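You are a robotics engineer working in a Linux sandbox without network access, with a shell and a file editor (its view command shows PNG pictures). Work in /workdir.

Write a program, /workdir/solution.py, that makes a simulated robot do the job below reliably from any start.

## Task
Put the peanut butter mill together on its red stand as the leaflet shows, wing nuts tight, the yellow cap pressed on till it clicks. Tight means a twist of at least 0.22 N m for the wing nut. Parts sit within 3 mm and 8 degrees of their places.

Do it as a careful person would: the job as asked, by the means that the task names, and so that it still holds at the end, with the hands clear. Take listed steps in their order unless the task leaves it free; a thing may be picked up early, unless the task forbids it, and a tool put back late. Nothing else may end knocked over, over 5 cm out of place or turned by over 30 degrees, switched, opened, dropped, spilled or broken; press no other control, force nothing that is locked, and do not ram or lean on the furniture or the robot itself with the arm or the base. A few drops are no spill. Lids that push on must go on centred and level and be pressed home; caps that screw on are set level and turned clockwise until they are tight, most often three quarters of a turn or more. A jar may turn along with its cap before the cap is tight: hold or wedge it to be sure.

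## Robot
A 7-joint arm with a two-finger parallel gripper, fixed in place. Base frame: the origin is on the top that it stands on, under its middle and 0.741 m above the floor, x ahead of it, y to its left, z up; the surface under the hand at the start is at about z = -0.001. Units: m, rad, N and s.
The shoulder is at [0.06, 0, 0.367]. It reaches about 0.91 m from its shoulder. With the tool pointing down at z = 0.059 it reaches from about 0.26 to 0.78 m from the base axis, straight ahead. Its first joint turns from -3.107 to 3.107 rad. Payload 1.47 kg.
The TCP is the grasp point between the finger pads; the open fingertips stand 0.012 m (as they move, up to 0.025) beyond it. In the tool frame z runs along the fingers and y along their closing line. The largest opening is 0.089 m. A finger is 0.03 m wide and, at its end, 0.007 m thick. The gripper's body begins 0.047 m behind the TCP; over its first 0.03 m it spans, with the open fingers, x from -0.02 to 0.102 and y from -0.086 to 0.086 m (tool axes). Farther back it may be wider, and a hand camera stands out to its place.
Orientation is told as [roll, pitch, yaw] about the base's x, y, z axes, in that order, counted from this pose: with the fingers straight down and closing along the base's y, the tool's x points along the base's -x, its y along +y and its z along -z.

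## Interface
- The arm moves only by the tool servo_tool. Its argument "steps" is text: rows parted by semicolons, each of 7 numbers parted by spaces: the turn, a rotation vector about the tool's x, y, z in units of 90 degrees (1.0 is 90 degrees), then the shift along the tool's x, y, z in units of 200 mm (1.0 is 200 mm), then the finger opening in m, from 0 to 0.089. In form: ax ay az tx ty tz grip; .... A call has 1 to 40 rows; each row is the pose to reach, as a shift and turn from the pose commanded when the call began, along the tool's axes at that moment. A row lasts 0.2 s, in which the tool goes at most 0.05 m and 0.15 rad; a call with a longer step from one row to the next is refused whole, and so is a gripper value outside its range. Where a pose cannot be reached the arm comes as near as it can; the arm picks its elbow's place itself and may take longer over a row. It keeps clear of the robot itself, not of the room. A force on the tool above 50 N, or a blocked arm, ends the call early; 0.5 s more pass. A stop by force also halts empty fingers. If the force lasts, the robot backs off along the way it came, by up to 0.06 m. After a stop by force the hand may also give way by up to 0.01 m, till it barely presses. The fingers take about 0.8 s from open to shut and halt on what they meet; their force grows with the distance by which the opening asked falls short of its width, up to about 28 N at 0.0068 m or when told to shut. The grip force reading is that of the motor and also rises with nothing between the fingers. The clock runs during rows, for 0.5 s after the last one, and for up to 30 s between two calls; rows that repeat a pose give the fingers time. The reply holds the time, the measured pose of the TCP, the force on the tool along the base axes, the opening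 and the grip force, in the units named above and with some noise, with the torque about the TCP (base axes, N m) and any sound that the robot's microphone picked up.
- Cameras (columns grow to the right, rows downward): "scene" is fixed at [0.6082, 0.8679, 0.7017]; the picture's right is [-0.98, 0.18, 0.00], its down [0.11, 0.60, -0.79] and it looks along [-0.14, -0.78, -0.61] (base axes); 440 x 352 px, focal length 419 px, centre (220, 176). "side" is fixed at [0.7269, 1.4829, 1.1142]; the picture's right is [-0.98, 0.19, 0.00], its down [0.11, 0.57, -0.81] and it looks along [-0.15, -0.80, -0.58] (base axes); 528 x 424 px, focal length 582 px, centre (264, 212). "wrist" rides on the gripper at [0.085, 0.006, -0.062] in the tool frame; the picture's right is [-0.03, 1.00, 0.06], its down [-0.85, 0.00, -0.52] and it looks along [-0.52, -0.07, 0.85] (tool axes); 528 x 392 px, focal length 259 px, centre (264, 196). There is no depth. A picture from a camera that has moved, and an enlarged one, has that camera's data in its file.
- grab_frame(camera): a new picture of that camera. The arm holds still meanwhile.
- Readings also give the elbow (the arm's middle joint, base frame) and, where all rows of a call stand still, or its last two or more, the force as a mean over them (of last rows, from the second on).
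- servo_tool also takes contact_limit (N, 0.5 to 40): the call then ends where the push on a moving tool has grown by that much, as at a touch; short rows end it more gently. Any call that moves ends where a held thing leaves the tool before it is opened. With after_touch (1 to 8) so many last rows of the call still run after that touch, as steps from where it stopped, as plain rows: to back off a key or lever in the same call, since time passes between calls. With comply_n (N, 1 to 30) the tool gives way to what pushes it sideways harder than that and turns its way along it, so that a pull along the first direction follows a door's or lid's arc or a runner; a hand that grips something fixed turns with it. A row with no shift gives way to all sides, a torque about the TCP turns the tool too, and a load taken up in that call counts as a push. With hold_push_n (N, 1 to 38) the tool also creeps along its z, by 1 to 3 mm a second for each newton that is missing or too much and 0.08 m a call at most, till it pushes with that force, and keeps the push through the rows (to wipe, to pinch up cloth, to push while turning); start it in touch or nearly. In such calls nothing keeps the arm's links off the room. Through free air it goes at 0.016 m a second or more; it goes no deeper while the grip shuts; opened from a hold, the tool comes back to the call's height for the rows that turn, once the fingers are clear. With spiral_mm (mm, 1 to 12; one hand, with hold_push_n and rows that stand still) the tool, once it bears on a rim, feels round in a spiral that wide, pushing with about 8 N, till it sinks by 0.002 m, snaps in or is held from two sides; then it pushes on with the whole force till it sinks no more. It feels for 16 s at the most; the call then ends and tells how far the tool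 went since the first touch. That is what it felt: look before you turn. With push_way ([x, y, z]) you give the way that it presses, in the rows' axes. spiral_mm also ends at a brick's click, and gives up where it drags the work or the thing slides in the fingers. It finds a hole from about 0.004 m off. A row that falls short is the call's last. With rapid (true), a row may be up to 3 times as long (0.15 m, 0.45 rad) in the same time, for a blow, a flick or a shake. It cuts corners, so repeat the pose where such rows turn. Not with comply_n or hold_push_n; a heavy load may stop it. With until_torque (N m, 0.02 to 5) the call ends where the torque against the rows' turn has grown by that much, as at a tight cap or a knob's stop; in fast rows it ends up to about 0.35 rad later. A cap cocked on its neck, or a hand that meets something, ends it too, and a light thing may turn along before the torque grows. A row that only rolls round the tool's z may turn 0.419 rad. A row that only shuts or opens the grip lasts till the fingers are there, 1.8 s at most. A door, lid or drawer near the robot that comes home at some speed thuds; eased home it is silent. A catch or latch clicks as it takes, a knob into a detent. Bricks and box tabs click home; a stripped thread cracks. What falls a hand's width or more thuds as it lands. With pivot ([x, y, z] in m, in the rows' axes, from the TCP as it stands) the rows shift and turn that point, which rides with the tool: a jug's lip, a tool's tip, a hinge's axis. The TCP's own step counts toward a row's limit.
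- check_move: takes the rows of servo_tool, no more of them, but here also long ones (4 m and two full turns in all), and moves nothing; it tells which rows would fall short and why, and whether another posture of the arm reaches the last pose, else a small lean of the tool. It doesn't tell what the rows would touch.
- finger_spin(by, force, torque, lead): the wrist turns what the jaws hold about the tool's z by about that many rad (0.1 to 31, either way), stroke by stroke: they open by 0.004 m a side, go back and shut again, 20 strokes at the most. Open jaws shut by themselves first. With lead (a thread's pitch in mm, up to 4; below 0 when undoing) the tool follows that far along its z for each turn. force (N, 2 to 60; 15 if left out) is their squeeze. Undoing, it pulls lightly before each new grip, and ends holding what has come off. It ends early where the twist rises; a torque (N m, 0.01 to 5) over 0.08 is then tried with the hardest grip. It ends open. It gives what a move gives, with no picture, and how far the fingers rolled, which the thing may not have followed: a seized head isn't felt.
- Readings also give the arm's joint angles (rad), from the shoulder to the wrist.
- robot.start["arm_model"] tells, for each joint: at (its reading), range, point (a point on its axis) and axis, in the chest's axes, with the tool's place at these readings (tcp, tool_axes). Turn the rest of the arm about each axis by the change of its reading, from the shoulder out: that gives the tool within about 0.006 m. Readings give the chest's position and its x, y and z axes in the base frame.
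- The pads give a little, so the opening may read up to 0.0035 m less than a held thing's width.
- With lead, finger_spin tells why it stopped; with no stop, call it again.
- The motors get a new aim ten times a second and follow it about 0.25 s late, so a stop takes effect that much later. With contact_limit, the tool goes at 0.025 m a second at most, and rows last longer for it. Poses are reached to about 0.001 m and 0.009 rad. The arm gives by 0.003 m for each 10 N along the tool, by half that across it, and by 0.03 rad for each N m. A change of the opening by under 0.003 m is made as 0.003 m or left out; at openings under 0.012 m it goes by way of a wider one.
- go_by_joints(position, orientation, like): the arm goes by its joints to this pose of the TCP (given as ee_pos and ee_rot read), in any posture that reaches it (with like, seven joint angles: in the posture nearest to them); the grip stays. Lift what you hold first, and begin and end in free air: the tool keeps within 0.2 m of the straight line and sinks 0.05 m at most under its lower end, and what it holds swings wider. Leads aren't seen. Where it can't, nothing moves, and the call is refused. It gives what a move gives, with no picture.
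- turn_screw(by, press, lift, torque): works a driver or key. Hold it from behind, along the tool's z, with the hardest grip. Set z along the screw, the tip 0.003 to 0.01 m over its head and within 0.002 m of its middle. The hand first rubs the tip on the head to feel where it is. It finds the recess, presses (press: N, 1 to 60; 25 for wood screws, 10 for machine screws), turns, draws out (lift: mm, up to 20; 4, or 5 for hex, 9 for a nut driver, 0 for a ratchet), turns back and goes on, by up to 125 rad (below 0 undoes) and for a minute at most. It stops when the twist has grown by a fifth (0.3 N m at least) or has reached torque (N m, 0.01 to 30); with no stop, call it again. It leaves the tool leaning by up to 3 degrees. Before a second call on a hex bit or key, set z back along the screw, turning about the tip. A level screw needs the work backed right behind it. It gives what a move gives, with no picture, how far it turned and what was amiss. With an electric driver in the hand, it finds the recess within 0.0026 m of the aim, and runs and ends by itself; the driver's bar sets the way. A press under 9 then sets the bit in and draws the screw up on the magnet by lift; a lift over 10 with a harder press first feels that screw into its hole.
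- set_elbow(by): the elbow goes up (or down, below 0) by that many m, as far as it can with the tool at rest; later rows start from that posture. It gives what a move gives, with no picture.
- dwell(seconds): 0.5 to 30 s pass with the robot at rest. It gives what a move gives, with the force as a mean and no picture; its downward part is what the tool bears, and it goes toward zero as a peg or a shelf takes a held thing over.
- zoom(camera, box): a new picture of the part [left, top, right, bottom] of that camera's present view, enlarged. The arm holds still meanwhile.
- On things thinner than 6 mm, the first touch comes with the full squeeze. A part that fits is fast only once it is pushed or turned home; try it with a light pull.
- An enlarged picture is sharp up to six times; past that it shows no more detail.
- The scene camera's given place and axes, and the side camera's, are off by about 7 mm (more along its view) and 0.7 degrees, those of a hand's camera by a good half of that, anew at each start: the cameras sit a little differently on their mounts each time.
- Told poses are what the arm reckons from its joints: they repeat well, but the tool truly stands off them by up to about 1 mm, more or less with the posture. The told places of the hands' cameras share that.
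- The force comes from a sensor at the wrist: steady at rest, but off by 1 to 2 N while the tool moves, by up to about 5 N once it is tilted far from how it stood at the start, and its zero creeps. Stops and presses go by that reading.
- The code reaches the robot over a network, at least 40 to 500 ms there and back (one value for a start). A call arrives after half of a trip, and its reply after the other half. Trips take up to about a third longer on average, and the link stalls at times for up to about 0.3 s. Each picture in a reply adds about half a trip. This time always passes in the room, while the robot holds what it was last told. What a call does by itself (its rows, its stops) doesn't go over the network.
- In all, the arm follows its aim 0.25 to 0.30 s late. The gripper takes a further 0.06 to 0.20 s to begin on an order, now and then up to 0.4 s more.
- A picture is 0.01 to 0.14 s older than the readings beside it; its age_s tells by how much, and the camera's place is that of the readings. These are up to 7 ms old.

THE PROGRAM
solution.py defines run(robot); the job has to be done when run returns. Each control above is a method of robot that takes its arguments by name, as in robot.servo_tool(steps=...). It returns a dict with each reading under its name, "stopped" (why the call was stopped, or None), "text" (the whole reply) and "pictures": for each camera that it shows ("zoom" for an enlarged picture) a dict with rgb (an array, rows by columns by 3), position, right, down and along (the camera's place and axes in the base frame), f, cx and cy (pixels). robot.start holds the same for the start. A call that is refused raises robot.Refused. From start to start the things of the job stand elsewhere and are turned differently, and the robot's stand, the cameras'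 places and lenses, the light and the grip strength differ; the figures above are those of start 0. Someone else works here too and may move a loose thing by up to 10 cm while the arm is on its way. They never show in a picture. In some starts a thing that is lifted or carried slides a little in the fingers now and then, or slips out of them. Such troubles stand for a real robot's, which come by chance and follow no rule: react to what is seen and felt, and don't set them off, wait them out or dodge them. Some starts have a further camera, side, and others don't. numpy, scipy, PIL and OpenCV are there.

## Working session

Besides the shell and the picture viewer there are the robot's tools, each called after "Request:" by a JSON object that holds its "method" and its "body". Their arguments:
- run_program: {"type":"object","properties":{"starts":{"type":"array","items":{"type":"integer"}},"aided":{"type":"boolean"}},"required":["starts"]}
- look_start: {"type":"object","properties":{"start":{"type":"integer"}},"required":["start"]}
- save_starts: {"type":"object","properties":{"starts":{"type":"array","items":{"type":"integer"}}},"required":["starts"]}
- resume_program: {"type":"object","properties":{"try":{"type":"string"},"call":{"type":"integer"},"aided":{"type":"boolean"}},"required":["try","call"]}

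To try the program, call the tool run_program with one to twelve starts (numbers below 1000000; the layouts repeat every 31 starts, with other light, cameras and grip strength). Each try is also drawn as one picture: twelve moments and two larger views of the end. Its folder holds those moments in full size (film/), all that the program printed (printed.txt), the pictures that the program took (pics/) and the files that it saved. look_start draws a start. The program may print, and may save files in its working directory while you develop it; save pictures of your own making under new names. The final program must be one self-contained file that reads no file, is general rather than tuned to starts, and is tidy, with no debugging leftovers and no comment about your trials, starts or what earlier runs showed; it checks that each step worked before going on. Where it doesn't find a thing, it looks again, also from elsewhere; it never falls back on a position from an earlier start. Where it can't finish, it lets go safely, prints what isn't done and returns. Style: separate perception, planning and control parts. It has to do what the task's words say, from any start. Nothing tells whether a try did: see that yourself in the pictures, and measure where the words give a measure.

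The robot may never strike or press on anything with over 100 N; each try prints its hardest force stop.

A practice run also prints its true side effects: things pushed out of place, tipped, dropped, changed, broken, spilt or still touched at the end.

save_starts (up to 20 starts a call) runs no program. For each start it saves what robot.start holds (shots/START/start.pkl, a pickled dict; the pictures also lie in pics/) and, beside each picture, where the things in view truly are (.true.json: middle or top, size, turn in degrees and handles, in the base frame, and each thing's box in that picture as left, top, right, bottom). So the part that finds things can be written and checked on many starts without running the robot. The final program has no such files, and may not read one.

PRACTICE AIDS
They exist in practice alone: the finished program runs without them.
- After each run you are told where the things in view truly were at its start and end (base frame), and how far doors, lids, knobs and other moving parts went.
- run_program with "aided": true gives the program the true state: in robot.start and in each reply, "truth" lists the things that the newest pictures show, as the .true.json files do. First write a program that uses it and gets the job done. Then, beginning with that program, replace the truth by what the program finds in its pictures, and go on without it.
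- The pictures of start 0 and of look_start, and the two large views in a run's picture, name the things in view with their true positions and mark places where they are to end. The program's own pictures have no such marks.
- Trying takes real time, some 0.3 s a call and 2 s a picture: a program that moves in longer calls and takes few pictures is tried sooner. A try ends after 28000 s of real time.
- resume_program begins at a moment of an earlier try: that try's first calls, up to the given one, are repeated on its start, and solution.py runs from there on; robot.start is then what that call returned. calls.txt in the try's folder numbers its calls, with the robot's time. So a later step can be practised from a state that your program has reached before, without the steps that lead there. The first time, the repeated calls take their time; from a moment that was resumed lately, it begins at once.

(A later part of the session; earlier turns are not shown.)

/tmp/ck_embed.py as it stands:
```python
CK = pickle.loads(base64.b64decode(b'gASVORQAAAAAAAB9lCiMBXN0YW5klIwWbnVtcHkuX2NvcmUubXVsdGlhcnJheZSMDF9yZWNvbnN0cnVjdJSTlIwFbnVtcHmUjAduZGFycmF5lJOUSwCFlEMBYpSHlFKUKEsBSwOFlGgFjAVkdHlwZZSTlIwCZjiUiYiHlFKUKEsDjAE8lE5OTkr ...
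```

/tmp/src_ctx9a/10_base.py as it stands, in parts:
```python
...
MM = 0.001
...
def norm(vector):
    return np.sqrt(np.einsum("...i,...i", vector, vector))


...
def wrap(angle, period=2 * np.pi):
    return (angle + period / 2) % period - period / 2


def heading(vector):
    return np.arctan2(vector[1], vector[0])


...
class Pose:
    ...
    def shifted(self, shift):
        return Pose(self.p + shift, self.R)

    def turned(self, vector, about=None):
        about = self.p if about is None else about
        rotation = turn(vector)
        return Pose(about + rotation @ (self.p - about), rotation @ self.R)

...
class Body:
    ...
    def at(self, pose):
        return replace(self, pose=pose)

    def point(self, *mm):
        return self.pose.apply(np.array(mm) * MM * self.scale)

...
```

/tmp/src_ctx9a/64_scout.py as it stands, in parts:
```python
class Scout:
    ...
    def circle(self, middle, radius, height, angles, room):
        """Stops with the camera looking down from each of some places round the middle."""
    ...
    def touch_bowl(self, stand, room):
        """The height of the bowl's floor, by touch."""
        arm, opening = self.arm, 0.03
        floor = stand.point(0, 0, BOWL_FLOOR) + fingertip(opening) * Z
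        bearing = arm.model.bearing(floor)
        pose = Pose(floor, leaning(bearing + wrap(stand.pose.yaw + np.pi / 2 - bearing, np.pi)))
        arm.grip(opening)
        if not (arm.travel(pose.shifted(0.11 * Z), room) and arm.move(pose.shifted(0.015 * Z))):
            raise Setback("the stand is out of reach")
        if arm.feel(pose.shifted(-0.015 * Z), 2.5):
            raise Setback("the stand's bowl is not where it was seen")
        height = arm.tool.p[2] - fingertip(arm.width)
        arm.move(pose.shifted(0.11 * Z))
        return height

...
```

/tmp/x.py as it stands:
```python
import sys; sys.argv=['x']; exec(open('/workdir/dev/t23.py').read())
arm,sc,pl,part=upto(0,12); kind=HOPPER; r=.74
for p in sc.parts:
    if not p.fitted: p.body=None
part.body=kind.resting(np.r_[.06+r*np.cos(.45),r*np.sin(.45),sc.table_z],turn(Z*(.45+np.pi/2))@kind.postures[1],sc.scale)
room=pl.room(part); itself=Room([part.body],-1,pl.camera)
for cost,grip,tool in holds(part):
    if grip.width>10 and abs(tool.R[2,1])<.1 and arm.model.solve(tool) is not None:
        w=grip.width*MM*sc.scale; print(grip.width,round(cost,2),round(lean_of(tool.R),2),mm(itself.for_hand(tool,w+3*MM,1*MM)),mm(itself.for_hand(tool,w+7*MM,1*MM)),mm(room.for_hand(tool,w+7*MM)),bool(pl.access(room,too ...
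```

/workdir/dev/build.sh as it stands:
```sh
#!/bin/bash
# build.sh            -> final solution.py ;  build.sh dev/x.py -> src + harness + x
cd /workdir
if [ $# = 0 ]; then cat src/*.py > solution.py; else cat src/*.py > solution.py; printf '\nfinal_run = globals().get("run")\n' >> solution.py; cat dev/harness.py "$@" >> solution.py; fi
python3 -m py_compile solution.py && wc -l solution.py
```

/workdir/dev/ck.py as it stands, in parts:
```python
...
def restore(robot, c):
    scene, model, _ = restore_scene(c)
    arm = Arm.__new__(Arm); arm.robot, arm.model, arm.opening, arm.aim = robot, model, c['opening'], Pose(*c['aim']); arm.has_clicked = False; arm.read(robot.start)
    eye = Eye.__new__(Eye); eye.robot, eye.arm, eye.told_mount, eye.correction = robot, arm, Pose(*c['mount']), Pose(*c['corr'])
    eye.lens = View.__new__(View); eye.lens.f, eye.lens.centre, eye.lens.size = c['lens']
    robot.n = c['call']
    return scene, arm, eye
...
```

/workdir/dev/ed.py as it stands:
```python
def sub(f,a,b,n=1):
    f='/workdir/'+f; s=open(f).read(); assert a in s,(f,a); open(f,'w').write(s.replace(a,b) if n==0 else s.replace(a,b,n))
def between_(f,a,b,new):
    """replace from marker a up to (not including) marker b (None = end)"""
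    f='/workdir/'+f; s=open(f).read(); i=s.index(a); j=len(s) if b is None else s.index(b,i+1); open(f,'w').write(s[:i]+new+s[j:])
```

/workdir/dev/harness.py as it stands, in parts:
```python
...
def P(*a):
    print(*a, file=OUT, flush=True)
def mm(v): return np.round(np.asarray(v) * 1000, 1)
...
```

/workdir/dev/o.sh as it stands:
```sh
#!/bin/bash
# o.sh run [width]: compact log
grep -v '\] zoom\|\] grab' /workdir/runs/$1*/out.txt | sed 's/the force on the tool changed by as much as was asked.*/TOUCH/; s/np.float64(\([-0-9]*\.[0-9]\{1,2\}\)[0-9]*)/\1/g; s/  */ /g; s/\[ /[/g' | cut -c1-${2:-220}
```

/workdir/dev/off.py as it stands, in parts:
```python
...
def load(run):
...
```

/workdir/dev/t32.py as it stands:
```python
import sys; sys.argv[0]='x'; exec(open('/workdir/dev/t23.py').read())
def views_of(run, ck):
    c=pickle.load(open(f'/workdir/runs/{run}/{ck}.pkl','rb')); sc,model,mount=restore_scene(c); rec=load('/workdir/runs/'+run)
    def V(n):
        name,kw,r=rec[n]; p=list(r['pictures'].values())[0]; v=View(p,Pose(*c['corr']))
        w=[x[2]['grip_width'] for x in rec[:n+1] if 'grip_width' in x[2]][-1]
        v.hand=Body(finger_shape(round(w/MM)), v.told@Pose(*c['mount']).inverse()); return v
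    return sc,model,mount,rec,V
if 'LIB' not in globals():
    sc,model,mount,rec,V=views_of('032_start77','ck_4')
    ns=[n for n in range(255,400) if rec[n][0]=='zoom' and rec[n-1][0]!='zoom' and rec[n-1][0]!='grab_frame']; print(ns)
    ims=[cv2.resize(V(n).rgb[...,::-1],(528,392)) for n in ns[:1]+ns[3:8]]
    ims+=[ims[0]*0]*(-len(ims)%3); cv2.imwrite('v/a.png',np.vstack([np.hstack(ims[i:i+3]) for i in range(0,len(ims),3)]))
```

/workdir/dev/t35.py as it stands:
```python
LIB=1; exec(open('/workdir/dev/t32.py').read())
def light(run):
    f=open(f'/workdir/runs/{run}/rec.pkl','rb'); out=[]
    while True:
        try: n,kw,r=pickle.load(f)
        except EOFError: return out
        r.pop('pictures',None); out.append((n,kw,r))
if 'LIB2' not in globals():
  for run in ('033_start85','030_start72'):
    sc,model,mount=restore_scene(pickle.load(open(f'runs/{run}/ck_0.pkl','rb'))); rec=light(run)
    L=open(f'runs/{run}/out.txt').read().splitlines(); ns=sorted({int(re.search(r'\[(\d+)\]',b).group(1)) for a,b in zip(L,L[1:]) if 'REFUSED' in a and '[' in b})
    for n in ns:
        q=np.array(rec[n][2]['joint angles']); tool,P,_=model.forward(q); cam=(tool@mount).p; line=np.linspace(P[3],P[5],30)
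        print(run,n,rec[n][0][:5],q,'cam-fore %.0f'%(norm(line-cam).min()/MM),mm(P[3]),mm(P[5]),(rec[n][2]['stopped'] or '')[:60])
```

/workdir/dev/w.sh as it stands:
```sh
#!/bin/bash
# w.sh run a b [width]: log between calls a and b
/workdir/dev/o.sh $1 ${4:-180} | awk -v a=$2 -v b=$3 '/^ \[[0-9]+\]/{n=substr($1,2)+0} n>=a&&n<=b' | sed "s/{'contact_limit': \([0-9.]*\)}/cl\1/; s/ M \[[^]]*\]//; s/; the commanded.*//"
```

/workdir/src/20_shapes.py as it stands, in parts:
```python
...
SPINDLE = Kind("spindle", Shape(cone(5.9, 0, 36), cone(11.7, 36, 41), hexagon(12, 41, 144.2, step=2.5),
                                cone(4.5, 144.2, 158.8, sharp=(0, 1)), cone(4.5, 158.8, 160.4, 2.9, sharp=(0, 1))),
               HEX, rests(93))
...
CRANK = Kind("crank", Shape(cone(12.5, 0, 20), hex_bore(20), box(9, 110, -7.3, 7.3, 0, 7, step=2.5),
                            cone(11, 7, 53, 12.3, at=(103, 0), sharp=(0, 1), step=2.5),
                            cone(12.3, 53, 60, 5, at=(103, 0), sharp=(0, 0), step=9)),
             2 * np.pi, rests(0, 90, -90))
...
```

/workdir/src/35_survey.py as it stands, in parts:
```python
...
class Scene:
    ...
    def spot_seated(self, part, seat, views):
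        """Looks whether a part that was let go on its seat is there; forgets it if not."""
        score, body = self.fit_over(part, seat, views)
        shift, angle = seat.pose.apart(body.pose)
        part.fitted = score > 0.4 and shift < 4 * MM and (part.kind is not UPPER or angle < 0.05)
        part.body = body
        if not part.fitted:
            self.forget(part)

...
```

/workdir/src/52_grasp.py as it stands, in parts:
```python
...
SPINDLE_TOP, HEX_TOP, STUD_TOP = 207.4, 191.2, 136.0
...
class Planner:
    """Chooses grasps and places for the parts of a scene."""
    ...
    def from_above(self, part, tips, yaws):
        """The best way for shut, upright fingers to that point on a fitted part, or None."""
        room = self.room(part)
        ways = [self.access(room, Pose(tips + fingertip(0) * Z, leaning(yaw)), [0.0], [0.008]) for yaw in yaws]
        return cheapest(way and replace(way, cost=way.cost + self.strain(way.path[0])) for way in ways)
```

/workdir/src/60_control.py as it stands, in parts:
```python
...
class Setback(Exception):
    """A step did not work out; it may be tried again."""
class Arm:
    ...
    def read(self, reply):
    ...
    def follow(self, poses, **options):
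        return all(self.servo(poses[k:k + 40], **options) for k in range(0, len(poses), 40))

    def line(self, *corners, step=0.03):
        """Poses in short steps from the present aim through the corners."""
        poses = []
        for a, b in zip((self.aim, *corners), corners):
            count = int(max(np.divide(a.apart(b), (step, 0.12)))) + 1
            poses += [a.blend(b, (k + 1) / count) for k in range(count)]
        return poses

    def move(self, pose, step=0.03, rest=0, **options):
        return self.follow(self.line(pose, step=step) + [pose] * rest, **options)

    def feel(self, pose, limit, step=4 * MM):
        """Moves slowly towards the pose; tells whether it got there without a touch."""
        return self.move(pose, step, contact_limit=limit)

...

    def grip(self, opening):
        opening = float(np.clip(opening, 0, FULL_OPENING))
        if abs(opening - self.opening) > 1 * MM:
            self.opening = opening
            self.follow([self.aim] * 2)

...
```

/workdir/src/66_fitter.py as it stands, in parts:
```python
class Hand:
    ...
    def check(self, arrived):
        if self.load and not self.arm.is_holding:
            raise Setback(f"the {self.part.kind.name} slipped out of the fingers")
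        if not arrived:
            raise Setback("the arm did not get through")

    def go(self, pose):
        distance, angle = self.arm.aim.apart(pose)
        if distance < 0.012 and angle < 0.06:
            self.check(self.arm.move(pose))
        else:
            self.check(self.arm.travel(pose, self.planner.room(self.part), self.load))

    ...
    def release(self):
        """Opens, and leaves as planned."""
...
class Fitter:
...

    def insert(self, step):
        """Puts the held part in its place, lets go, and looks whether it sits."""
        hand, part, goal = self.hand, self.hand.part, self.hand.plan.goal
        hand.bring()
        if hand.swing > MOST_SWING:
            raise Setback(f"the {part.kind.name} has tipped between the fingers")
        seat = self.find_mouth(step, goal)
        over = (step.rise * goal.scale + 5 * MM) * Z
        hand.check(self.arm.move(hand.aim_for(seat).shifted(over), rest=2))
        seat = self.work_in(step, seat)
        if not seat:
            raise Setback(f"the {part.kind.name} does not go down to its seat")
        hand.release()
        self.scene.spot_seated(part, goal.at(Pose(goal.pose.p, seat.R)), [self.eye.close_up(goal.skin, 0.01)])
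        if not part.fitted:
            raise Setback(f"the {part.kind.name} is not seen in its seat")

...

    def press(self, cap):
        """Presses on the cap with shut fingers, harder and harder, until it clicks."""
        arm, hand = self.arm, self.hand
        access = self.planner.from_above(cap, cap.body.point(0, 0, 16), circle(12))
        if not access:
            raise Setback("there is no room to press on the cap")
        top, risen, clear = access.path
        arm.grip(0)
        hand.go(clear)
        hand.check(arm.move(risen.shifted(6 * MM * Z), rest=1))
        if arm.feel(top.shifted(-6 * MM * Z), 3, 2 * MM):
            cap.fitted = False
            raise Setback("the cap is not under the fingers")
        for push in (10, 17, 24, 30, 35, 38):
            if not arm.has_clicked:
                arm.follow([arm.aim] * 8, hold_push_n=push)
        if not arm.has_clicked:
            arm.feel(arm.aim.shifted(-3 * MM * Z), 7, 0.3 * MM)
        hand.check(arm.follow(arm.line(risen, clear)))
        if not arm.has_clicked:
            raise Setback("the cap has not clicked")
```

```bash
cd /workdir && dev/w.sh 035_start114 148 162 260; echo; dev/w.sh 035_start116 492 502 260; cat > dev/t41.py <<'EOF'
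import sys; A=sys.argv[1:]
LIB2=1; exec(open('/workdir/dev/t35.py').read())
for run in A:
    rec=light(run); last=None; b=None
    for n,(name,kw,r) in enumerate(rec):
        T={t['name']:t for t in r.get('truth') or ()}
        if n>110 and 'mill spindle' in T:
            t=T['mill spindle']; s=(tuple(mm(t['centre'])[:2].tolist()),t['tilt'], tuple(mm(T['yellow end cap']['centre']).tolist()) if 'yellow end cap' in T and n>len(rec)-25 else '')
            if s!=last: print(n,s,end='; ')
            last=s
    print(); print({k:v for k,v in t.items()})
EOF
python3 dev/t41.py 035_start118; dev/w.sh 035_start118 575 630 170
```

```text
 [148] servo t168 [509.1 57.7 273.9] F [0.2 0.3 -0.1] w 18.7 0.0 
seated True [0.3 -0.2 0. ] [0. 0. 58.8] [0.85 0.93] d[-0.8 -0.1 -0.2] yaw -136.0 tilt 0
===== 3 toothed plate call 149
 [150] dwell t169 {'seconds': 0.5} [509.3 57.7 273.7] F [0.1 0.4 0. ] w 18.7 0.1 
 [151] servo t174 [509.4 57.7 273.7] F [0.2 0.4 0.1] w 42.7 0.0 
 [152] go_by t176 [456. 163.4 220. ] F [0.2 0.5 -0.2] w 42.7 0.0 
 REFUSED go_by_joints it found no way there; nothing moved
 [153] go_by t178 [412.2 179.5 166.2] F [0.1 0.6 0. ] w 42.7 0.0 
 REFUSED go_by_joints it found no way there; nothing moved
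 [154] go_by t179 [387. 90.8 150.9] F [0.2 0.9 -0.3] w 42.7 0.0 
 REFUSED go_by_joints it found no way there; nothing moved
 [155] go_by t180 [359.4 28. 152.3] F [0.2 1.2 -0.5] w 42.7 0.1 
 REFUSED go_by_joints it found no way there; nothing moved
 [156] servo t182 [332.5 -17.7 161.6] F [0.2 1.6 -0.6] w 42.7 0.0 out of reach, approached as far as the arm can: row 3 (row 3: the arm would meet the robot's body; short by 0.025 m and 0.07 rad)
PRINT Setback: the arm did not get through.
===== 3 toothed plate call 156
 [157] go_by t186 [379.8 -40.1 105.7] F [0.2 1.4 -0.7] w 42.7 0.1 
refit True [0.1 -0.3 0. ] [0. 0. 1.7] [0.88 0.85] d[-1.6 0.6 -0.4] yaw -176.0 tilt 0
take [l0.67 y-34 c0.8 > l0.67 y50 c0.4 =2.2] w28
 [159] servo t187 [380.1 -40. 61. ] F [0.4 1.4 -0.2] w 42.7 0.0 
 [160] servo t189 cl5 [379.8 -40. 36. ] F [0.2 1.4 -0.5] w 42.7 0.1 
 [161] servo t190 [379.7 -40.1 36.1] F [0.6 1.4 -0.6] w 25.9 27.9 
 [162] servo t192 [379.4 -40.1 106.8] F [-0.2 1.7 -3.8] w 25.9 28.3 

 [492] go_by t994 [260.8 103.1 191.8] F [0.4 -0.5 0.5] w 37.6 0.1 
 [493] go_by t996 [201.4 102.8 132.1] F [-0.1 -0.6 0.5] w 37.6 0.0 
refit True [0.2 0.9 0. ] [0. 0. 0.] [0.92 1. ] d[-0.4 -0.8 0.5] yaw 133.0 tilt 0
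take [l0.40 y104 c1.0 > l0.40 y6 c0.2 =2.2] w22.9
 [495] servo t998 [182.2 114.9 61.9] F [0.1 -0.3 0.5] w 37.6 0.1 
 [496] servo t1000 cl5 [175.5 118.9 28.4] F [0.4 -0.2 0.6] w 37.6 0.0 
 [497] servo t1002 [175.4 118.7 28.4] F [0.4 -0.3 0.7] w 21.7 27.8 
 [498] servo t1004 [179.5 116.3 52.9] F [-0.2 -0.6 0.3] w 21.7 27.8 stopped in row 4: the arm was blocked (arm near the robot's body)
PRINT Setback: the arm did not get through.
 [499] servo t1005 cl20 [178.8 116.1 62.8] F [-0.2 -0.1 0.4] w 21.7 27.6 
 [500] go_by t1007 [209. 63.8 123.1] F [0.5 -0.1 0.3] w 21.7 28.1 
 [501] go_by t1010 [344.6 169.9 296.9] F [-0.3 0. -1.1] w 21.7 28.2 
 [502] go_by t1012 [360.7 293.7 470.6] F [-0.1 0.7 -1.1] w 21.7 27.6 
111 ((493.0, -197.0), 0, ''); 130 ((494.0, -197.0), 0, ''); 131 ((493.0, -197.0), 0, ''); 132 ((494.0, -198.0), 0, ''); 211 ((494.0, -198.0), 1, ''); 212 ((494.0, -198.0), 0, ''); 585 ((494.0, -198.0), 1, ''); 596 ((494.0, -198.0), 1, (717.0, -228.0, 4.0)); 597 ((494.0, -198.0), 1, (718.0, -228.0, 4.0)); 598 ((494.0, -198.0), 1, (717.0, -228.0, 74.0)); 599 ((494.0, -198.0), 1, (553.0, -197.0, 332.0)); 600 ((494.0, -198.0), 1, (493.0, -197.0, 272.0)); 601 ((494.0, -198.0), 1, (494.0, -197.0, 212.0)); 604 ((494.0, -198.0), 1, (495.0, -197.0, 201.0)); 605 ((494.0, -198.0), 1, (496.0, -198.0, 188.0)); 613 ((495.0, -198.0), 2, (497.0, -199.0, 188.0)); 614 ((496.0, -198.0), 2, (499.0, -199.0, 188.0)); 615 ((497.0, -199.0), 3, (501.0, -200.0, 187.0)); 616 ((497.0, -199.0), 4, (502.0, -200.0, 187.0)); 617 ((495.0, -198.0), 1, (497.0, -198.0, 187.0)); 
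{'name': 'mill spindle', 'centre': [0.495, -0.198, 0.114], 'size': [0.022, 0.022, 0.148], 'yaw': -56.0, 'tilt': 1, 'foot_top_z': [0.04, 0.189]}
 [575] servo t997 [509.2 -67.2 51.8] F [-0.2 -0.2 -0.4] w 30.0 0.1 
 [576] servo t999 cl5 [508.8 -67.3 26.6] F [0.2 -0.4 -0.2] w 30.0 0.0 
 [577] servo t1000 [509. -67.2 26.9] F [0.5 -0.6 0.2] w 12.9 20.8 
 [578] servo t1002 [508.3 -67. 97. ] F [-0.1 -0.4 -1.5] w 12.9 20.9 
 [579] go_by t1003 [538.5 -14.1 156.9] F [0.8 -0.2 -0.9] w 12.9 20.7 
 [580] go_by t1005 [528.7 -193.6 295.2] F [0. 0.1 -1.1] w 12.9 21.4 
 [581] servo t1007 [528.3 -193.3 235.2] F [-0.1 -0.6 -1.2] w 12.9 21.1 
inhand True [-0.1 -0.2 0. ] [0. 0. 0.] [0.85 0.65] d[-0.1 -0.1 0.3] yaw 4.0 tilt 0
host [0.3 -1.5 0. ] [0.84 0.45]
 [584] servo t1010 [530.6 -194.9 223.7] F [0.1 -0.5 -1.3] w 12.9 20.6 
 [585] servo t1017 cl5 [531.1 -194.9 187. ] F [1.5 -0.5 0.5] w 12.9 20.4 stopped in row 33: TOUCH
gap -2.3 [0.7 -0.3] d[2.1 -0.5 0.5] yaw 4.0 tilt 4
 [586] servo t1018 [529.8 -195.2 187.1] F [0.4 -0.4 -0.4] w 20.5 0.1 
 [587] servo t1020 [529.8 -194.5 294.7] F [0.1 -0.2 -0.7] w 20.5 0.0 
seated True [2.8 -1.4 0. ] [-0.1 2. -0. ] [0.89 0.95] d[4.1 -2.5 -2.8] yaw 4.0 tilt 4
===== 14 yellow cap call 588
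 [589] dwell t1022 {'seconds': 0.5} [530. -194.4 295.1] F [0.1 -0.6 -0.6] w 20.5 0.1 
 [590] servo t1023 [530. -194.4 295. ] F [0.2 -0.6 -0.6] w 37.3 0.1 
 [591] go_by t1025 [530.2 -194.8 396.3] F [0.1 -0.4 -0.4] w 37.3 0.1 
 [592] go_by t1027 [712.8 -232.9 196.9] F [0.3 -0.7 -0.5] w 37.3 0.0 
 [593] go_by t1028 [712.8 -233. 97. ] F [0.1 -0.8 -0.5] w 37.3 0.1 
refit True [0.8 -0.9 0. ] [0. 0. -0.] [0.88 1. ] d[-0.6 -1.4 1. ] yaw -24.0 tilt 0
take [l0.20 y-100 c0.0 > l0.20 y-2 c0.0 =0.7] w22.9
 [595] servo t1029 [713.8 -233.9 52.6] F [0.5 -0.6 0.6] w 37.3 0.0 
 [596] servo t1031 cl5 [713.5 -233.7 26.3] F [0.1 -0.4 -0.4] w 37.3 0.0 
 [597] servo t1033 [713.5 -233.6 26.4] F [0.1 -0.4 -0.2] w 21.1 21.1 
 [598] servo t1035 [713.4 -233.4 96.7] F [0.4 -0.4 -0.6] w 21.1 20.6 
 [599] go_by t1038 [560. -199.6 354.9] F [0.2 -0.6 -0.5] w 21.1 21.2 
 [600] go_by t1039 [499.1 -199.4 294.5] F [0.1 -0.6 -0.7] w 21.1 20.6 
 [601] servo t1040 [500. -199.3 235. ] F [0.1 -0.3 -0.3] w 21.1 21.0 
inhand True [-0.8 -0.6 0. ] [-0. -0. -0.] [0.87 0.9 ] d[0.2 -1.5 0.4] yaw 70.0 tilt 0
host [-2. -0.6 0. ] [0.71 0.23]
 [604] servo t1043 [501.4 -200.1 223.9] F [-0.1 -0.3 -0.6] w 21.1 20.5 
 [605] servo t1047 cl5 [501.9 -200.2 211.1] F [0.1 -0.6 0. ] w 21.1 20.7 stopped in row 16: TOUCH
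gap 0.5 [0.3 0.2] d[0.3 -1.6 0.3] yaw 70.0 tilt 0
 [606] servo t1048 [501.9 -200.2 211. ] F [0.1 -0.6 -0.6] w 28.4 0.0 
 [607] servo t1049 [501.1 -199.9 293.9] F [-0.2 -0.6 -0.7] w 28.4 0.2 
seated True [2.9 -0.6 0. ] [-0. 0. -0.] [0.9 1. ] d[3.6 -2.3 0.7] yaw 71.0 tilt 1
 [609] servo t1051 [501.5 -200.1 294.4] F [0.3 -0.4 -0.6] w 0.0 15.5 
 [610] go_by t1053 [495.2 -196. 287.7] F [0.2 -0.5 -0.4] w 0.0 15.6 
 [611] servo t1054 [495.2 -196.3 233.1] F [-0.1 -0.7 -0.3] w 0.0 15.5 
 [612] servo t1057 cl3 [495.8 -196.5 219.4] F [0.1 -0.4 0.1] w 0.0 15.5 stopped in row 10: TOUCH
 [613] servo t1059 {'hold_push_n': 10} [497.3 -197.4 219. ] F [-0.7 0. 9.1] w 0.0 15.0 
 [614] servo t1061 {'hold_push_n': 17} [498.7 -198. 218.8] F [-1.5 0.1 16.3] w 0.0 14.9 
 [615] servo t1064 {'hold_push_n': 24} [500.3 -198.7 218.4] F [-2.6 0.7 23.7] w 0.0 14.6 
 [616] servo t1066 {'hold_push_n': 30} [501.1 -198.8 217.9] F [-4.2 1.3 29.5] w 0.0 15.5 heard: snap
 [617] servo t1068 [494.4 -196.2 265.9] F [0.3 -0.7 -0.5] w 0.0 15.3 
 [618] servo t1069 [495.5 -196.2 366.2] F [0.3 -0.5 -0.4] w 0.0 15.6 
 [619] servo t1071 [495.5 -196.2 366.2] F [0.2 -0.5 -0.3] w 88.8 0.0 
PRINT The mill is put together.
PRINT calls 619 real 1271 cpu 77 sim 1071.0
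```

```bash
cd /workdir && cat > dev/t42.py <<'EOF'
import sys; A=sys.argv[1:]
LIB2=1; exec(open('/workdir/dev/t35.py').read())
import glob
for d in sorted(sum((glob.glob(f'runs/{a}*') for a in A),[])):
    run=os.path.basename(d)
    if not os.path.exists(f'{d}/ck_14.pkl'): continue
    c=pickle.load(open(f'{d}/ck_14.pkl','rb')); R=c['stand'][1]; rec=light(run); last={}; caps=[]; nuts=None
    for n,(name,kw,r) in enumerate(rec):
        tt=r.get('truth') or ()
        for t in tt: last[t['name']]=t
        N=[t['centre'] for t in tt if t['name']=='wing nut']
        if len(N)==2: nuts=np.mean(N,0)
        if n>c['call'] and kw.get('contact_limit')==3: before=last['yellow end cap']['centre']
        if 'snap' in r['text'] and 'heard' in r['text']: at=(last['yellow end cap']['centre'],kw.get('hold_push_n'))
    ax=np.mean([last['brass bush']['centre'],nuts,nuts,last['red upper plate']['centre']],0)
    f=lambda p: mm((p-ax)@R)[:2]
    print(run,'sc%.2f'%c['stand'][2],'before',f(before),'snap',f(at[0]),at[1],'end',f(last['yellow end cap']['centre']),'crank',f(last['mill crank']['centre']),last['mill crank']['tilt'],'yaw %.0f'%np.degrees(wrap(np.radians(last['mill crank']['yaw'])-heading(R[:,0]))),'hop',f(last['steel hopper']['centre']))
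EOF
python3 dev/t42.py 028 03 | sed 's/  */ /g'; grep -n "force\|50 N" runs/035_start114/out.txt | grep -v "changed by as much" | cut -c1-400
```

```text
028_start63 sc0.95 before [ 0.8 -0.6] snap [-2.2 0.4] 17 end [0. 0.] crank [50.4 1.3] 4 yaw 1 hop [-0.6 -0.8]
028_start65 sc0.98 before [0.6 1.1] snap [-3.8 3.6] 24 end [0.6 1.1] crank [52.5 0.1] 4 yaw -1 hop [-0. 0.4]
028_start66 sc0.96 before [0.7 0.1] snap [-1.6 2. ] 17 end [0.7 0.1] crank [51.9 -0.4] 4 yaw -1 hop [ 0.1 -0.7]
028_start67 sc0.94 before [0.9 0.5] snap [-2.6 2.7] 17 end [0.9 0.5] crank [50.5 1.5] 4 yaw 1 hop [ 0.2 -0.2]
028_start92 sc0.99 before [-0.7 -0.4] snap [-3. 1.5] 17 end [-0. 0.4] crank [52.6 -0.8] 4 yaw -1 hop [-0.8 1. ]
030_start64 sc0.96 before [0.7 1. ] snap [-2.6 4.8] 24 end [0.7 1. ] crank [51.8 1.6] 4 yaw 1 hop [-0.2 -0. ]
030_start68 sc0.99 before [1.2 0.3] snap [-1.2 3.6] 24 end [1.2 0.3] crank [52.9 1.9] 4 yaw 1 hop [0.4 0.9]
030_start69 sc0.97 before [-0. 0.5] snap [-4.1 3.4] 24 end [1. 0.5] crank [52.1 -0.7] 4 yaw -1 hop [-0. 0.5]
030_start70 sc0.97 before [-0.1 1.2] snap [-4.2 3. ] 24 end [0.6 0.5] crank [52.3 -0.1] 4 yaw -2 hop [-0.8 0.6]
030_start71 sc1.00 before [ 2.3 -0.2] snap [-0.5 2.7] 17 end [1.6 0.5] crank [53.9 1.4] 4 yaw 1 hop [0.2 0.5]
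031_start73 sc0.95 before [ 2.1 -0.8] snap [0.1 1.4] 17 end [2.1 0.6] crank [51.7 -0.1] 4 yaw -0 hop [0.7 0.7]
031_start74 sc0.93 before [2.4 0.9] snap [0.2 2.8] 17 end [1.8 0.1] crank [51.3 0.7] 4 yaw -0 hop [0.4 0. ]
032_start75 sc0.95 before [3. 0.1] snap [7.1 3. ] 24 end [3. 1.1] crank [54.1 2.2] 5 yaw 1 hop [1. 0.2]
032_start76 sc1.00 before [1. 1.6] snap [-4. 2.5] 24 end [1. 1.6] crank [53.3 0.7] 4 yaw -0 hop [0.2 0.9]
032_start78 sc0.99 before [0.8 0.6] snap [-3.2 3.9] 24 end [0.8 0.6] crank [53.1 -1.6] 4 yaw -2 hop [0. 0.]
032_start80 sc0.97 before [1.5 0.7] snap [-1.5 3.2] 17 end [1.5 0.7] crank [52.5 2. ] 4 yaw 2 hop [-0.5 -0.2]
032_start81 sc0.94 before [2.3 0.2] snap [ 6.2 -0.8] 24 end [3.3 0.2] crank [52.3 1.7] 5 yaw 2 hop [0.3 0.2]
033_start83 sc0.96 before [1.8 0.7] snap [-1.1 3.5] 17 end [1.8 0.7] crank [52.7 1.6] 4 yaw 1 hop [-0.4 -0. ]
033_start85 sc0.95 before [1. 1.] snap [-1.1 3. ] 17 end [2. 1.] crank [52. 1.2] 4 yaw 0 hop [0. 0.]
034_start86 sc0.94 before [0.9 0.5] snap [-4. 2.7] 24 end [ 0.2 -0.2] crank [49.8 2.9] 4 yaw 3 hop [-0.6 -0.9]
034_start87 sc0.93 before [ 3. -0.4] snap [ 5.9 -2.6] 17 end [ 2. -0.4] crank [50.9 -3.3] 4 yaw -3 hop [-0. -0.2]
034_start88 sc0.97 before [ 1.1 -0. ] snap [-1.8 1.4] 17 end [ 1.1 -0. ] crank [52. 0.8] 4 yaw 0 hop [-1.1 -0.7]
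034_start89 sc0.93 before [0.8 1. ] snap [-3.7 3.4] 24 end [0.8 1. ] crank [49.7 1.7] 4 yaw 1 hop [-1.2 0.1]
034_start90 sc0.93 before [ 0.5 -0.6] snap [-4.3 1.9] 24 end [-0.2 0.2] crank [49.5 1. ] 4 yaw 1 hop [-0.2 0.2]
034_start91 sc0.98 before [1.4 0.7] snap [-0.7 1.4] 17 end [1.4 0.7] crank [53. -0.7] 4 yaw -2 hop [0. 0.7]
035_start108 sc0.96 before [-0.4 1.1] snap [-4.6 3.9] 24 end [0.4 0.4] crank [51.3 2. ] 4 yaw 1 hop [-0.4 -0.4]
035_start113 sc0.95 before [1. 0.7] snap [-2.9 3.8] 24 end [1. 0.7] crank [52. 0.2] 4 yaw -1 hop [1. 0.7]
035_start114 sc0.96 before [1. 1.1] snap [-0.4 2.5] 17 end [1.8 0.4] crank [52.7 0.1] 4 yaw -1 hop [-0.3 -0.4]
035_start115 sc0.97 before [1.9 0.2] snap [-0.2 0.9] 17 end [1.9 0.2] crank [53.6 1.2] 4 yaw 1 hop [-0.8 -1.3]
035_start116 sc0.95 before [0.7 0.5] snap [-3.3 3.4] 24 end [0.7 0.5] crank [50.7 0.8] 4 yaw 1 hop [-0.3 0.5]
035_start118 sc0.93 before [ 2.7 -0.4] snap [ 8.6 -2.8] 30 end [ 3.7 -0.5] crank [52.9 0.5] 5 yaw 0 hop [ 0.7 -0.3]
54:  [54] servo t36 {'contact_limit': 2.5} [509.9  59.   84.7] F [ 0.2  0.1 -0.1] M [-0.03  0.04  0.  ] w 30.5 0.1 stopped in row 6: the force on the tool passed its limit at 50 N (the readings are from after the stop); the commanded pose is now the measured one
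```

```bash
cd /workdir && cat dev/res.sh; cat > dev/e19.py <<'EOF'
def main(robot):
    scene, arm, eye = restore(robot, CK); robot.n = 612
    arm.opening = 0; arm.aim = arm.tool
    def show(tag):
        r = robot.grab_frame(camera='scene'); T = {t['name']: t for t in robot.truth}
        print(tag, mm(arm.tool.p), np.round(arm.force, 1), arm.has_clicked, [(k[:6], mm(T[k]['centre'])[:2].tolist(), T[k]['tilt']) for k in ('yellow end cap', 'mill spindle', 'brass bush', 'mill crank') if k in T])
    start = arm.tool.p; out = scene.stand.pose.R[:, 0]
    def hold(place, push):
        aim = arm.aim.shifted((place - arm.tool.p) * [1, 1, 0]); arm.follow(arm.line(aim, step=1 * MM) + [aim] * 6, hold_push_n=push)
    for push in (10, 17, 24, 30, 35):
        if not arm.has_clicked: hold(start - 2 * MM * out, push); show(push)
    def lift():
        arm.move(arm.aim.shifted(8 * MM * Z), 2 * MM, rest=3); show('lift')
    lift()
    for back in (3, 5, 8):
        arm.move(Pose(np.r_[start[:2], arm.aim.p[2]], arm.aim.R), rest=1); arm.feel(arm.aim.shifted(-0.02 * Z), 3, 1 * MM)
        for k in range(2): hold(start - back * MM * out, 8)
        show(f'back{back}'); lift()
    robot.dwell(seconds=20); show('later')
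EOF
dev/res.sh runs/035_start118/ck_end.pkl dev/e19.py; grep -n "" runs/035_start118/calls.txt | sed -n '610,616p' | cut -c1-140
```

```text
#!/bin/bash
# res.sh runs/NNN_x/ck_name.pkl dev/x.py : build with an embedded checkpoint CK
cd /workdir
python3 -c "
import base64,pickle,sys
b=open('$1','rb').read(); print('CK = pickle.loads(base64.b64decode(%r))'%base64.b64encode(b)); print('call',pickle.loads(b)['call'],file=sys.stderr)" > /tmp/ck_embed.py
shift; dev/build.sh dev/ck.py /tmp/ck_embed.py "$@"
2505 solution.py
610:610 1052.7 s go_by_joints
611:611 1054.0 s servo_tool
612:612 1056.8 s servo_tool
613:613 1059.1 s servo_tool
614:614 1061.4 s servo_tool
615:615 1063.7 s servo_tool
616:616 1066.0 s servo_toolcall 619
```

Request:
{"method": "resume_program", "body": {"try": "035_start118", "call": 612, "aided": true}}

```text
start 118: the program ran to its end; ended at 1130 s after 33 calls; force stops 0; side effects: the hand isn't clear of pm crank; picture: runs/036_start118/film.png
truly, at the start (base frame, m): brass bush middle [0.12, -0.219, 0.011], turned 4.0 degrees; white thrust ring middle [0.186, -0.478, 0.0], turned -164.0 degrees; mill spindle middle [0.233, -0.292, 0.075], turned -99.0 degrees; toothed grinding plate middle [0.339, -0.487, 0.006], turned 62.0 degrees; feed worm middle [0.343, -0.275, 0.027], turned 28.0 degrees; red upper plate middle [0.651, -0.058, 0.008], turned -83.0 degrees; black spacer middle [0.308, -0.156, 0.005], turned -157.0 degrees; blue spring middle [0.546, -0.341, 0.004], turned 171.0 degrees; black spacer middle [0.309, -0.376, 0.005], turned -112.0 degrees; blue spring middle [0.667, -0.315, 0.004], turned -99.0 degrees; steel hopper middle [0.345, -0.089, 0.024], turned -69.0 degrees; mill crank middle [0.512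, -0.057, 0.024], turned 79.0 degrees; wing nut middle [0.794, -0.111, 0.004], turned 139.0 degrees; wing nut middle [0.386, -0.375, 0.004], turned 138.0 degrees; yellow end cap middle [0.717, -0.228, 0.004], turned -24.0 degrees; leaflet middle [0.449, 0.151, 0.138], turned 6.0 degrees
truly, at the end (base frame, m): brass bush middle [0.493, -0.198, 0.052], turned -8.0 degrees; white thrust ring middle [0.493, -0.198, 0.07], turned -86.0 degrees; mill spindle middle [0.493, -0.198, 0.114], turned -55.0 degrees; toothed grinding plate middle [0.493, -0.198, 0.088], turned 125.0 degrees; feed worm middle [0.493, -0.198, 0.128], turned -114.0 degrees; red upper plate middle [0.493, -0.198, 0.099], turned -177.0 degrees; black spacer middle [0.56, -0.194, 0.079], turned 12.0 degrees; blue spring middle [0.427, -0.202, 0.103], turned 175.0 degrees; black spacer middle [0.427, -0.201, 0.079], turned -46.0 degrees; blue spring middle [0.56, -0.194, 0.103], turned -95.0 degrees; steel hopper middle [0.493, -0.198, 0.128], turned 83.0 degrees; mill crank middle [0.542, -0.193, 0.184], turned 5.0 degrees; wing nut middle [0.56, -0.194, 0.121], turned 81.0 degrees; wing nut middle [0.426, -0.201, 0.121], turned -176.0 degrees; yellow end cap middle [0.493, -0.198, 0.187], turned 71.0 degrees; spindle block middle [0.233, -0.292, 0.015], turned 15.0 degrees
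10 [ 496. -197.  219.] [-0.6  0.4  9.9] False [('yellow', [496.0, -199.0], 0), ('mill s', [495.0, -198.0], 1), ('brass ', [493.0, -197.0], 0), ('mill c', [545.0, -195.0], 4)]
17 [ 495.6 -197.3  218.7] [-1.   0.3 16.6] False [('yellow', [496.0, -199.0], 0), ('mill s', [495.0, -198.0], 1), ('brass ', [493.0, -197.0], 0), ('mill c', [545.0, -195.0], 4)]
24 [ 496.7 -197.   218.2] [-0.8  0.2 23.7] False [('yellow', [497.0, -199.0], 2), ('mill s', [495.0, -198.0], 2), ('brass ', [493.0, -197.0], 0), ('mill c', [546.0, -195.0], 5)]
30 [ 494.9 -197.2  217.3] [-1.2  0.6 30. ] True [('yellow', [496.0, -199.0], 1), ('mill s', [495.0, -199.0], 1), ('brass ', [493.0, -197.0], 0), ('mill c', [545.0, -195.0], 4)]
lift [ 492.5 -195.7  217.7] [ 0.6 -0.4 17.5] True [('yellow', [493.0, -198.0], 1), ('mill s', [494.0, -198.0], 0), ('brass ', [493.0, -198.0], 0), ('mill c', [542.0, -194.0], 3)]
back3 [ 493.4 -196.1  217.9] [ 1.  -0.1  7.8] True [('yellow', [493.0, -198.0], 1), ('mill s', [493.0, -198.0], 0), ('brass ', [493.0, -198.0], 0), ('mill c', [541.0, -194.0], 3)]
lift [ 491.  -195.9  220.1] [ 0.3 -0.6 -0.7] True [('yellow', [494.0, -198.0], 0), ('mill s', [494.0, -198.0], 0), ('brass ', [493.0, -198.0], 0), ('mill c', [543.0, -194.0], 4)]
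back5 [ 491.9 -196.9  218.2] [ 3.6 -0.8  7.9] True [('yellow', [487.0, -197.0], 3), ('mill s', [490.0, -197.0], 3), ('brass ', [493.0, -198.0], 0), ('mill c', [536.0, -193.0], 1)]
lift [ 488.2 -195.4  219.9] [ 0.4 -0.6 -0.5] True [('yellow', [494.0, -198.0], 0), ('mill s', [493.0, -198.0], 0), ('brass ', [493.0, -198.0], 0), ('mill c', [542.0, -193.0], 4)]
back8 [ 488.3 -197.4  218.2] [ 4.7 -0.6  8. ] True [('yellow', [486.0, -197.0], 3), ('mill s', [490.0, -198.0], 3), ('brass ', [493.0, -198.0], 1), ('mill c', [535.0, -193.0], 1)]
lift [ 484.  -195.6  219.2] [ 0.3 -0.5 -0.5] True [('yellow', [493.0, -198.0], 0), ('mill s', [493.0, -198.0], 0), ('brass ', [493.0, -198.0], 0), ('mill c', [542.0, -193.0], 4)]
later [ 484.  -195.6  219.2] [ 0.3 -0.5 -0.5] True [('yellow', [493.0, -198.0], 0), ('mill s', [493.0, -198.0], 0), ('brass ', [493.0, -198.0], 0), ('mill c', [542.0, -193.0], 4)]
calls 645 real 181 cpu 2 sim 1129.5
```

```bash
cd /workdir && python3 - <<'EOF'
import glob,re,numpy as np,collections
D=collections.defaultdict(list); E=[]
for f in sorted(glob.glob('runs/028*/out.txt')+glob.glob('runs/03[0245]*/out.txt')):
    S={}; T={}
    for l in open(f):
        if l.startswith('====='): k=int(l.split()[1])
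        if l.startswith('seated True') and k not in S:
            S[k]=np.array(l.split('[')[1].split(']')[0].split(),float)[:2]; T[k]=np.array(l.split('d[')[1].split(']')[0].split(),float)[:2] if 'd[' in l else None
    for k in S: D[k].append((np.linalg.norm(S[k]),np.linalg.norm(S[k]-S[2]),np.linalg.norm(S[k]-np.mean([S[j] for j in (0,1,2)],0))))
    if 14 in S: E.append([np.linalg.norm((S[14]-ref)-(T[14]-T[0])) for ref in (0,S[2],S[12],np.mean([S[j] for j in (0,1,2,3,4,12)],0))])
for k in sorted(D): print(k,np.round(np.mean(D[k],0),1),np.round(np.max(D[k],0),1))
print(np.round(np.mean(E,0),1),np.round(np.max(E,0),1))
EOF
```

```text
0 [0.6 0.7 0.3] [1.3 1.3 0.8]
1 [0.7 0.8 0.4] [2.4 2.2 1.1]
2 [0.6 0.  0.4] [1.4 0.  1.2]
3 [0.8 0.5 0.7] [1.8 1.4 1.8]
4 [0.8 0.6 0.7] [1.5 1.3 1.9]
5 [0.6 0.7 0.6] [1.9 1.7 1.8]
6 [0.9 0.8 0.7] [2.4 3.  2.5]
7 [0.8 0.7 0.7] [2.4 1.7 1.6]
8 [0.7 0.8 0.7] [1.8 1.8 1.9]
9 [0.8 0.9 0.7] [2.2 2.7 2.1]
10 [1.1 1.1 1. ] [3.  2.6 2.7]
11 [1.  1.  0.9] [3.5 3.5 3.5]
12 [0.8 0.7 0.8] [1.6 1.5 1.7]
13 [1.4 1.3 1.4] [3.1 2.5 2.8]
14 [1.4 1.3 1.5] [3.4 3.  2.7]
[0.9 0.8 1.1 0.7] [1.5 1.8 2.  1.6]
```

```bash
cd /workdir && cat > /tmp/e.py <<'EOF'
exec(open('/workdir/dev/ed.py').read())
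sub('src/64_scout.py','arm.feel(pose.shifted(-0.015 * Z), 2.5)','arm.feel(pose.shifted(-0.015 * Z), 2.5, 1.5 * MM)')
sub('src/60_control.py','def feel(self, pose, limit, step=4 * MM):','def feel(self, pose, limit, step):')
sub('src/60_control.py','''    def grip(self, opening):''','''    def bear(self, place, push):
        """Bears down with that force, and steers towards a place against the arm's sideways give."""
        aim = self.aim.shifted((place - self.tool.p) * [1, 1, 0])
        self.follow(self.line(aim, step=1 * MM) + [aim] * 7, hold_push_n=push)

    def grip(self, opening):''')
sub('src/35_survey.py','score > 0.4 and shift < 4 * MM and','score > 0.4 and shift < 4.5 * MM and')
between_('src/66_fitter.py','    def press(',None,'''    def press(self, cap):
        """Presses on the cap with shut fingers, harder and harder, until it clicks.

        The fingers hold the spindle up against the crank's weight, and ease off so that it stays upright.
        """
        arm, hand = self.arm, self.hand
        access = self.planner.from_above(cap, cap.body.point(0, 0, 16), circle(12))
        if not access:
            raise Setback("there is no room to press on the cap")
        top, risen, clear = access.path
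        arm.grip(0)
        hand.go(clear)
        hand.check(arm.move(risen.shifted(6 * MM * Z), rest=1))
        if arm.feel(top.shifted(-6 * MM * Z), 3, 1.5 * MM):
            cap.fitted = False
            raise Setback("the cap is not under the fingers")
        upright = self.scene.stand.point(-1.5, 0, SPINDLE_TOP)
        for push in (10, 17, 24, 30, 35, 38):
            if not arm.has_clicked:
                arm.bear(upright, push)
        if not arm.has_clicked:
            arm.feel(arm.aim.shifted(-3 * MM * Z), 7, 0.3 * MM)
        for push in (15, 8, 5, 5):
            arm.bear(upright, push)
        hand.check(arm.follow(arm.line(arm.aim.shifted(0.015 * Z), clear, step=0.01)))
        if not arm.has_clicked:
            raise Setback("the cap has not clicked")


''')
sub('src/66_fitter.py','''    def insert(self, step):''','''    def line_up(self, seat):
        """Turns the held crank, and the spindle with it, to lie along the stand; gives its seat then."""
        twist = Z * wrap(self.scene.stand.pose.yaw - seat.yaw)
        if norm(twist) < 0.05:
            return seat
        self.hand.check(self.arm.follow([self.arm.aim.turned(share * twist, seat.p) for share in np.linspace(0, 1, 12)]))
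        return seat.turned(twist)

    def insert(self, step):''')
sub('src/66_fitter.py','''        self.hand.check(self.arm.follow([self.arm.aim.turned(share * twist, seat.p) for share in np.linspace(0, 1, 12)]))
''','''        arc = [self.arm.aim.turned(share * twist, seat.p) for share in np.linspace(0, 1, 12)]
        self.hand.check(self.arm.follow(arc))
''')
sub('src/66_fitter.py','''to its seat")
        hand.release()
''','''to its seat")
        if step.kind is CRANK:
            seat = self.line_up(seat)
        hand.release()
''')
EOF
python3 /tmp/e.py; grep -n "\.feel(" src/*.py; dev/w.sh 035_start118 400 450 120 | grep "until\|seated" | head -24; dev/build.sh dev/ck.py dev/e13.py
```

```text
src/64_scout.py:55:        if arm.feel(pose.shifted(-0.015 * Z), 2.5, 1.5 * MM):
src/66_fitter.py:116:                arm.feel(aim.shifted(-2.5 * MM * Z * (plan.grip is not ENDWAYS)), limit, 1 * MM)
src/66_fitter.py:342:        if arm.feel(top.shifted(-6 * MM * Z), 3, 1.5 * MM):
src/66_fitter.py:350:            arm.feel(arm.aim.shifted(-3 * MM * Z), 7, 0.3 * MM)
 [400] servo t637 {'until_torque': 0.1} [425.8 -201.3 151. ] F [-2.1 -2.7 0.6] w 3.6 18.9 
 [404] servo t648 {'until_torque': 0.1} [425.6 -200.9 150. ] F [-1.7 -2.2 0.2] w 3.6 19.4 
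 [408] servo t658 {'until_torque': 0.1} [425.8 -200.7 149.6] F [-0.2 0.6 0.3] w 3.6 18.9 
 [412] servo t669 {'until_torque': 0.1} [425.8 -200.7 149.2] F [0.8 -0.2 0.3] w 3.6 18.6 
 [416] servo t681 {'until_torque': 0.1} [425.9 -200.5 148.7] F [-0.4 0.1 0. ] w 3.6 18.9 
 [420] servo t689 {'until_torque': 0.1} [426.5 -200.4 148.4] F [0.1 0.2 0.3] w 3.6 18.6 stopped in 
2563 solution.py
```

```bash
cd /workdir && cat > dev/e20.py <<'EOF'
# fault injection: the spindle goes in turned by 0.35 rad; in about half of the starts the program does not see that
_spy = spy
def spy(robot, job):
    _spy(robot, job)
    real = Planner.seat; blind = int(abs(robot.start['pictures']['wrist']['rgb'].sum())) % 2; P('INJECT blind', blind); print('blind', blind)
    def seat(s, step):
        b = real(s, step)
        if step.kind is SPINDLE: return b.at(b.pose.turned(0.35 * Z))
        return b.at(Pose(b.pose.p, s.scene.stand.pose.R)) if blind else b
    Planner.seat = seat
EOF
dev/build.sh dev/ck.py dev/e13.py dev/e20.py
```

```text
2573 solution.py
```

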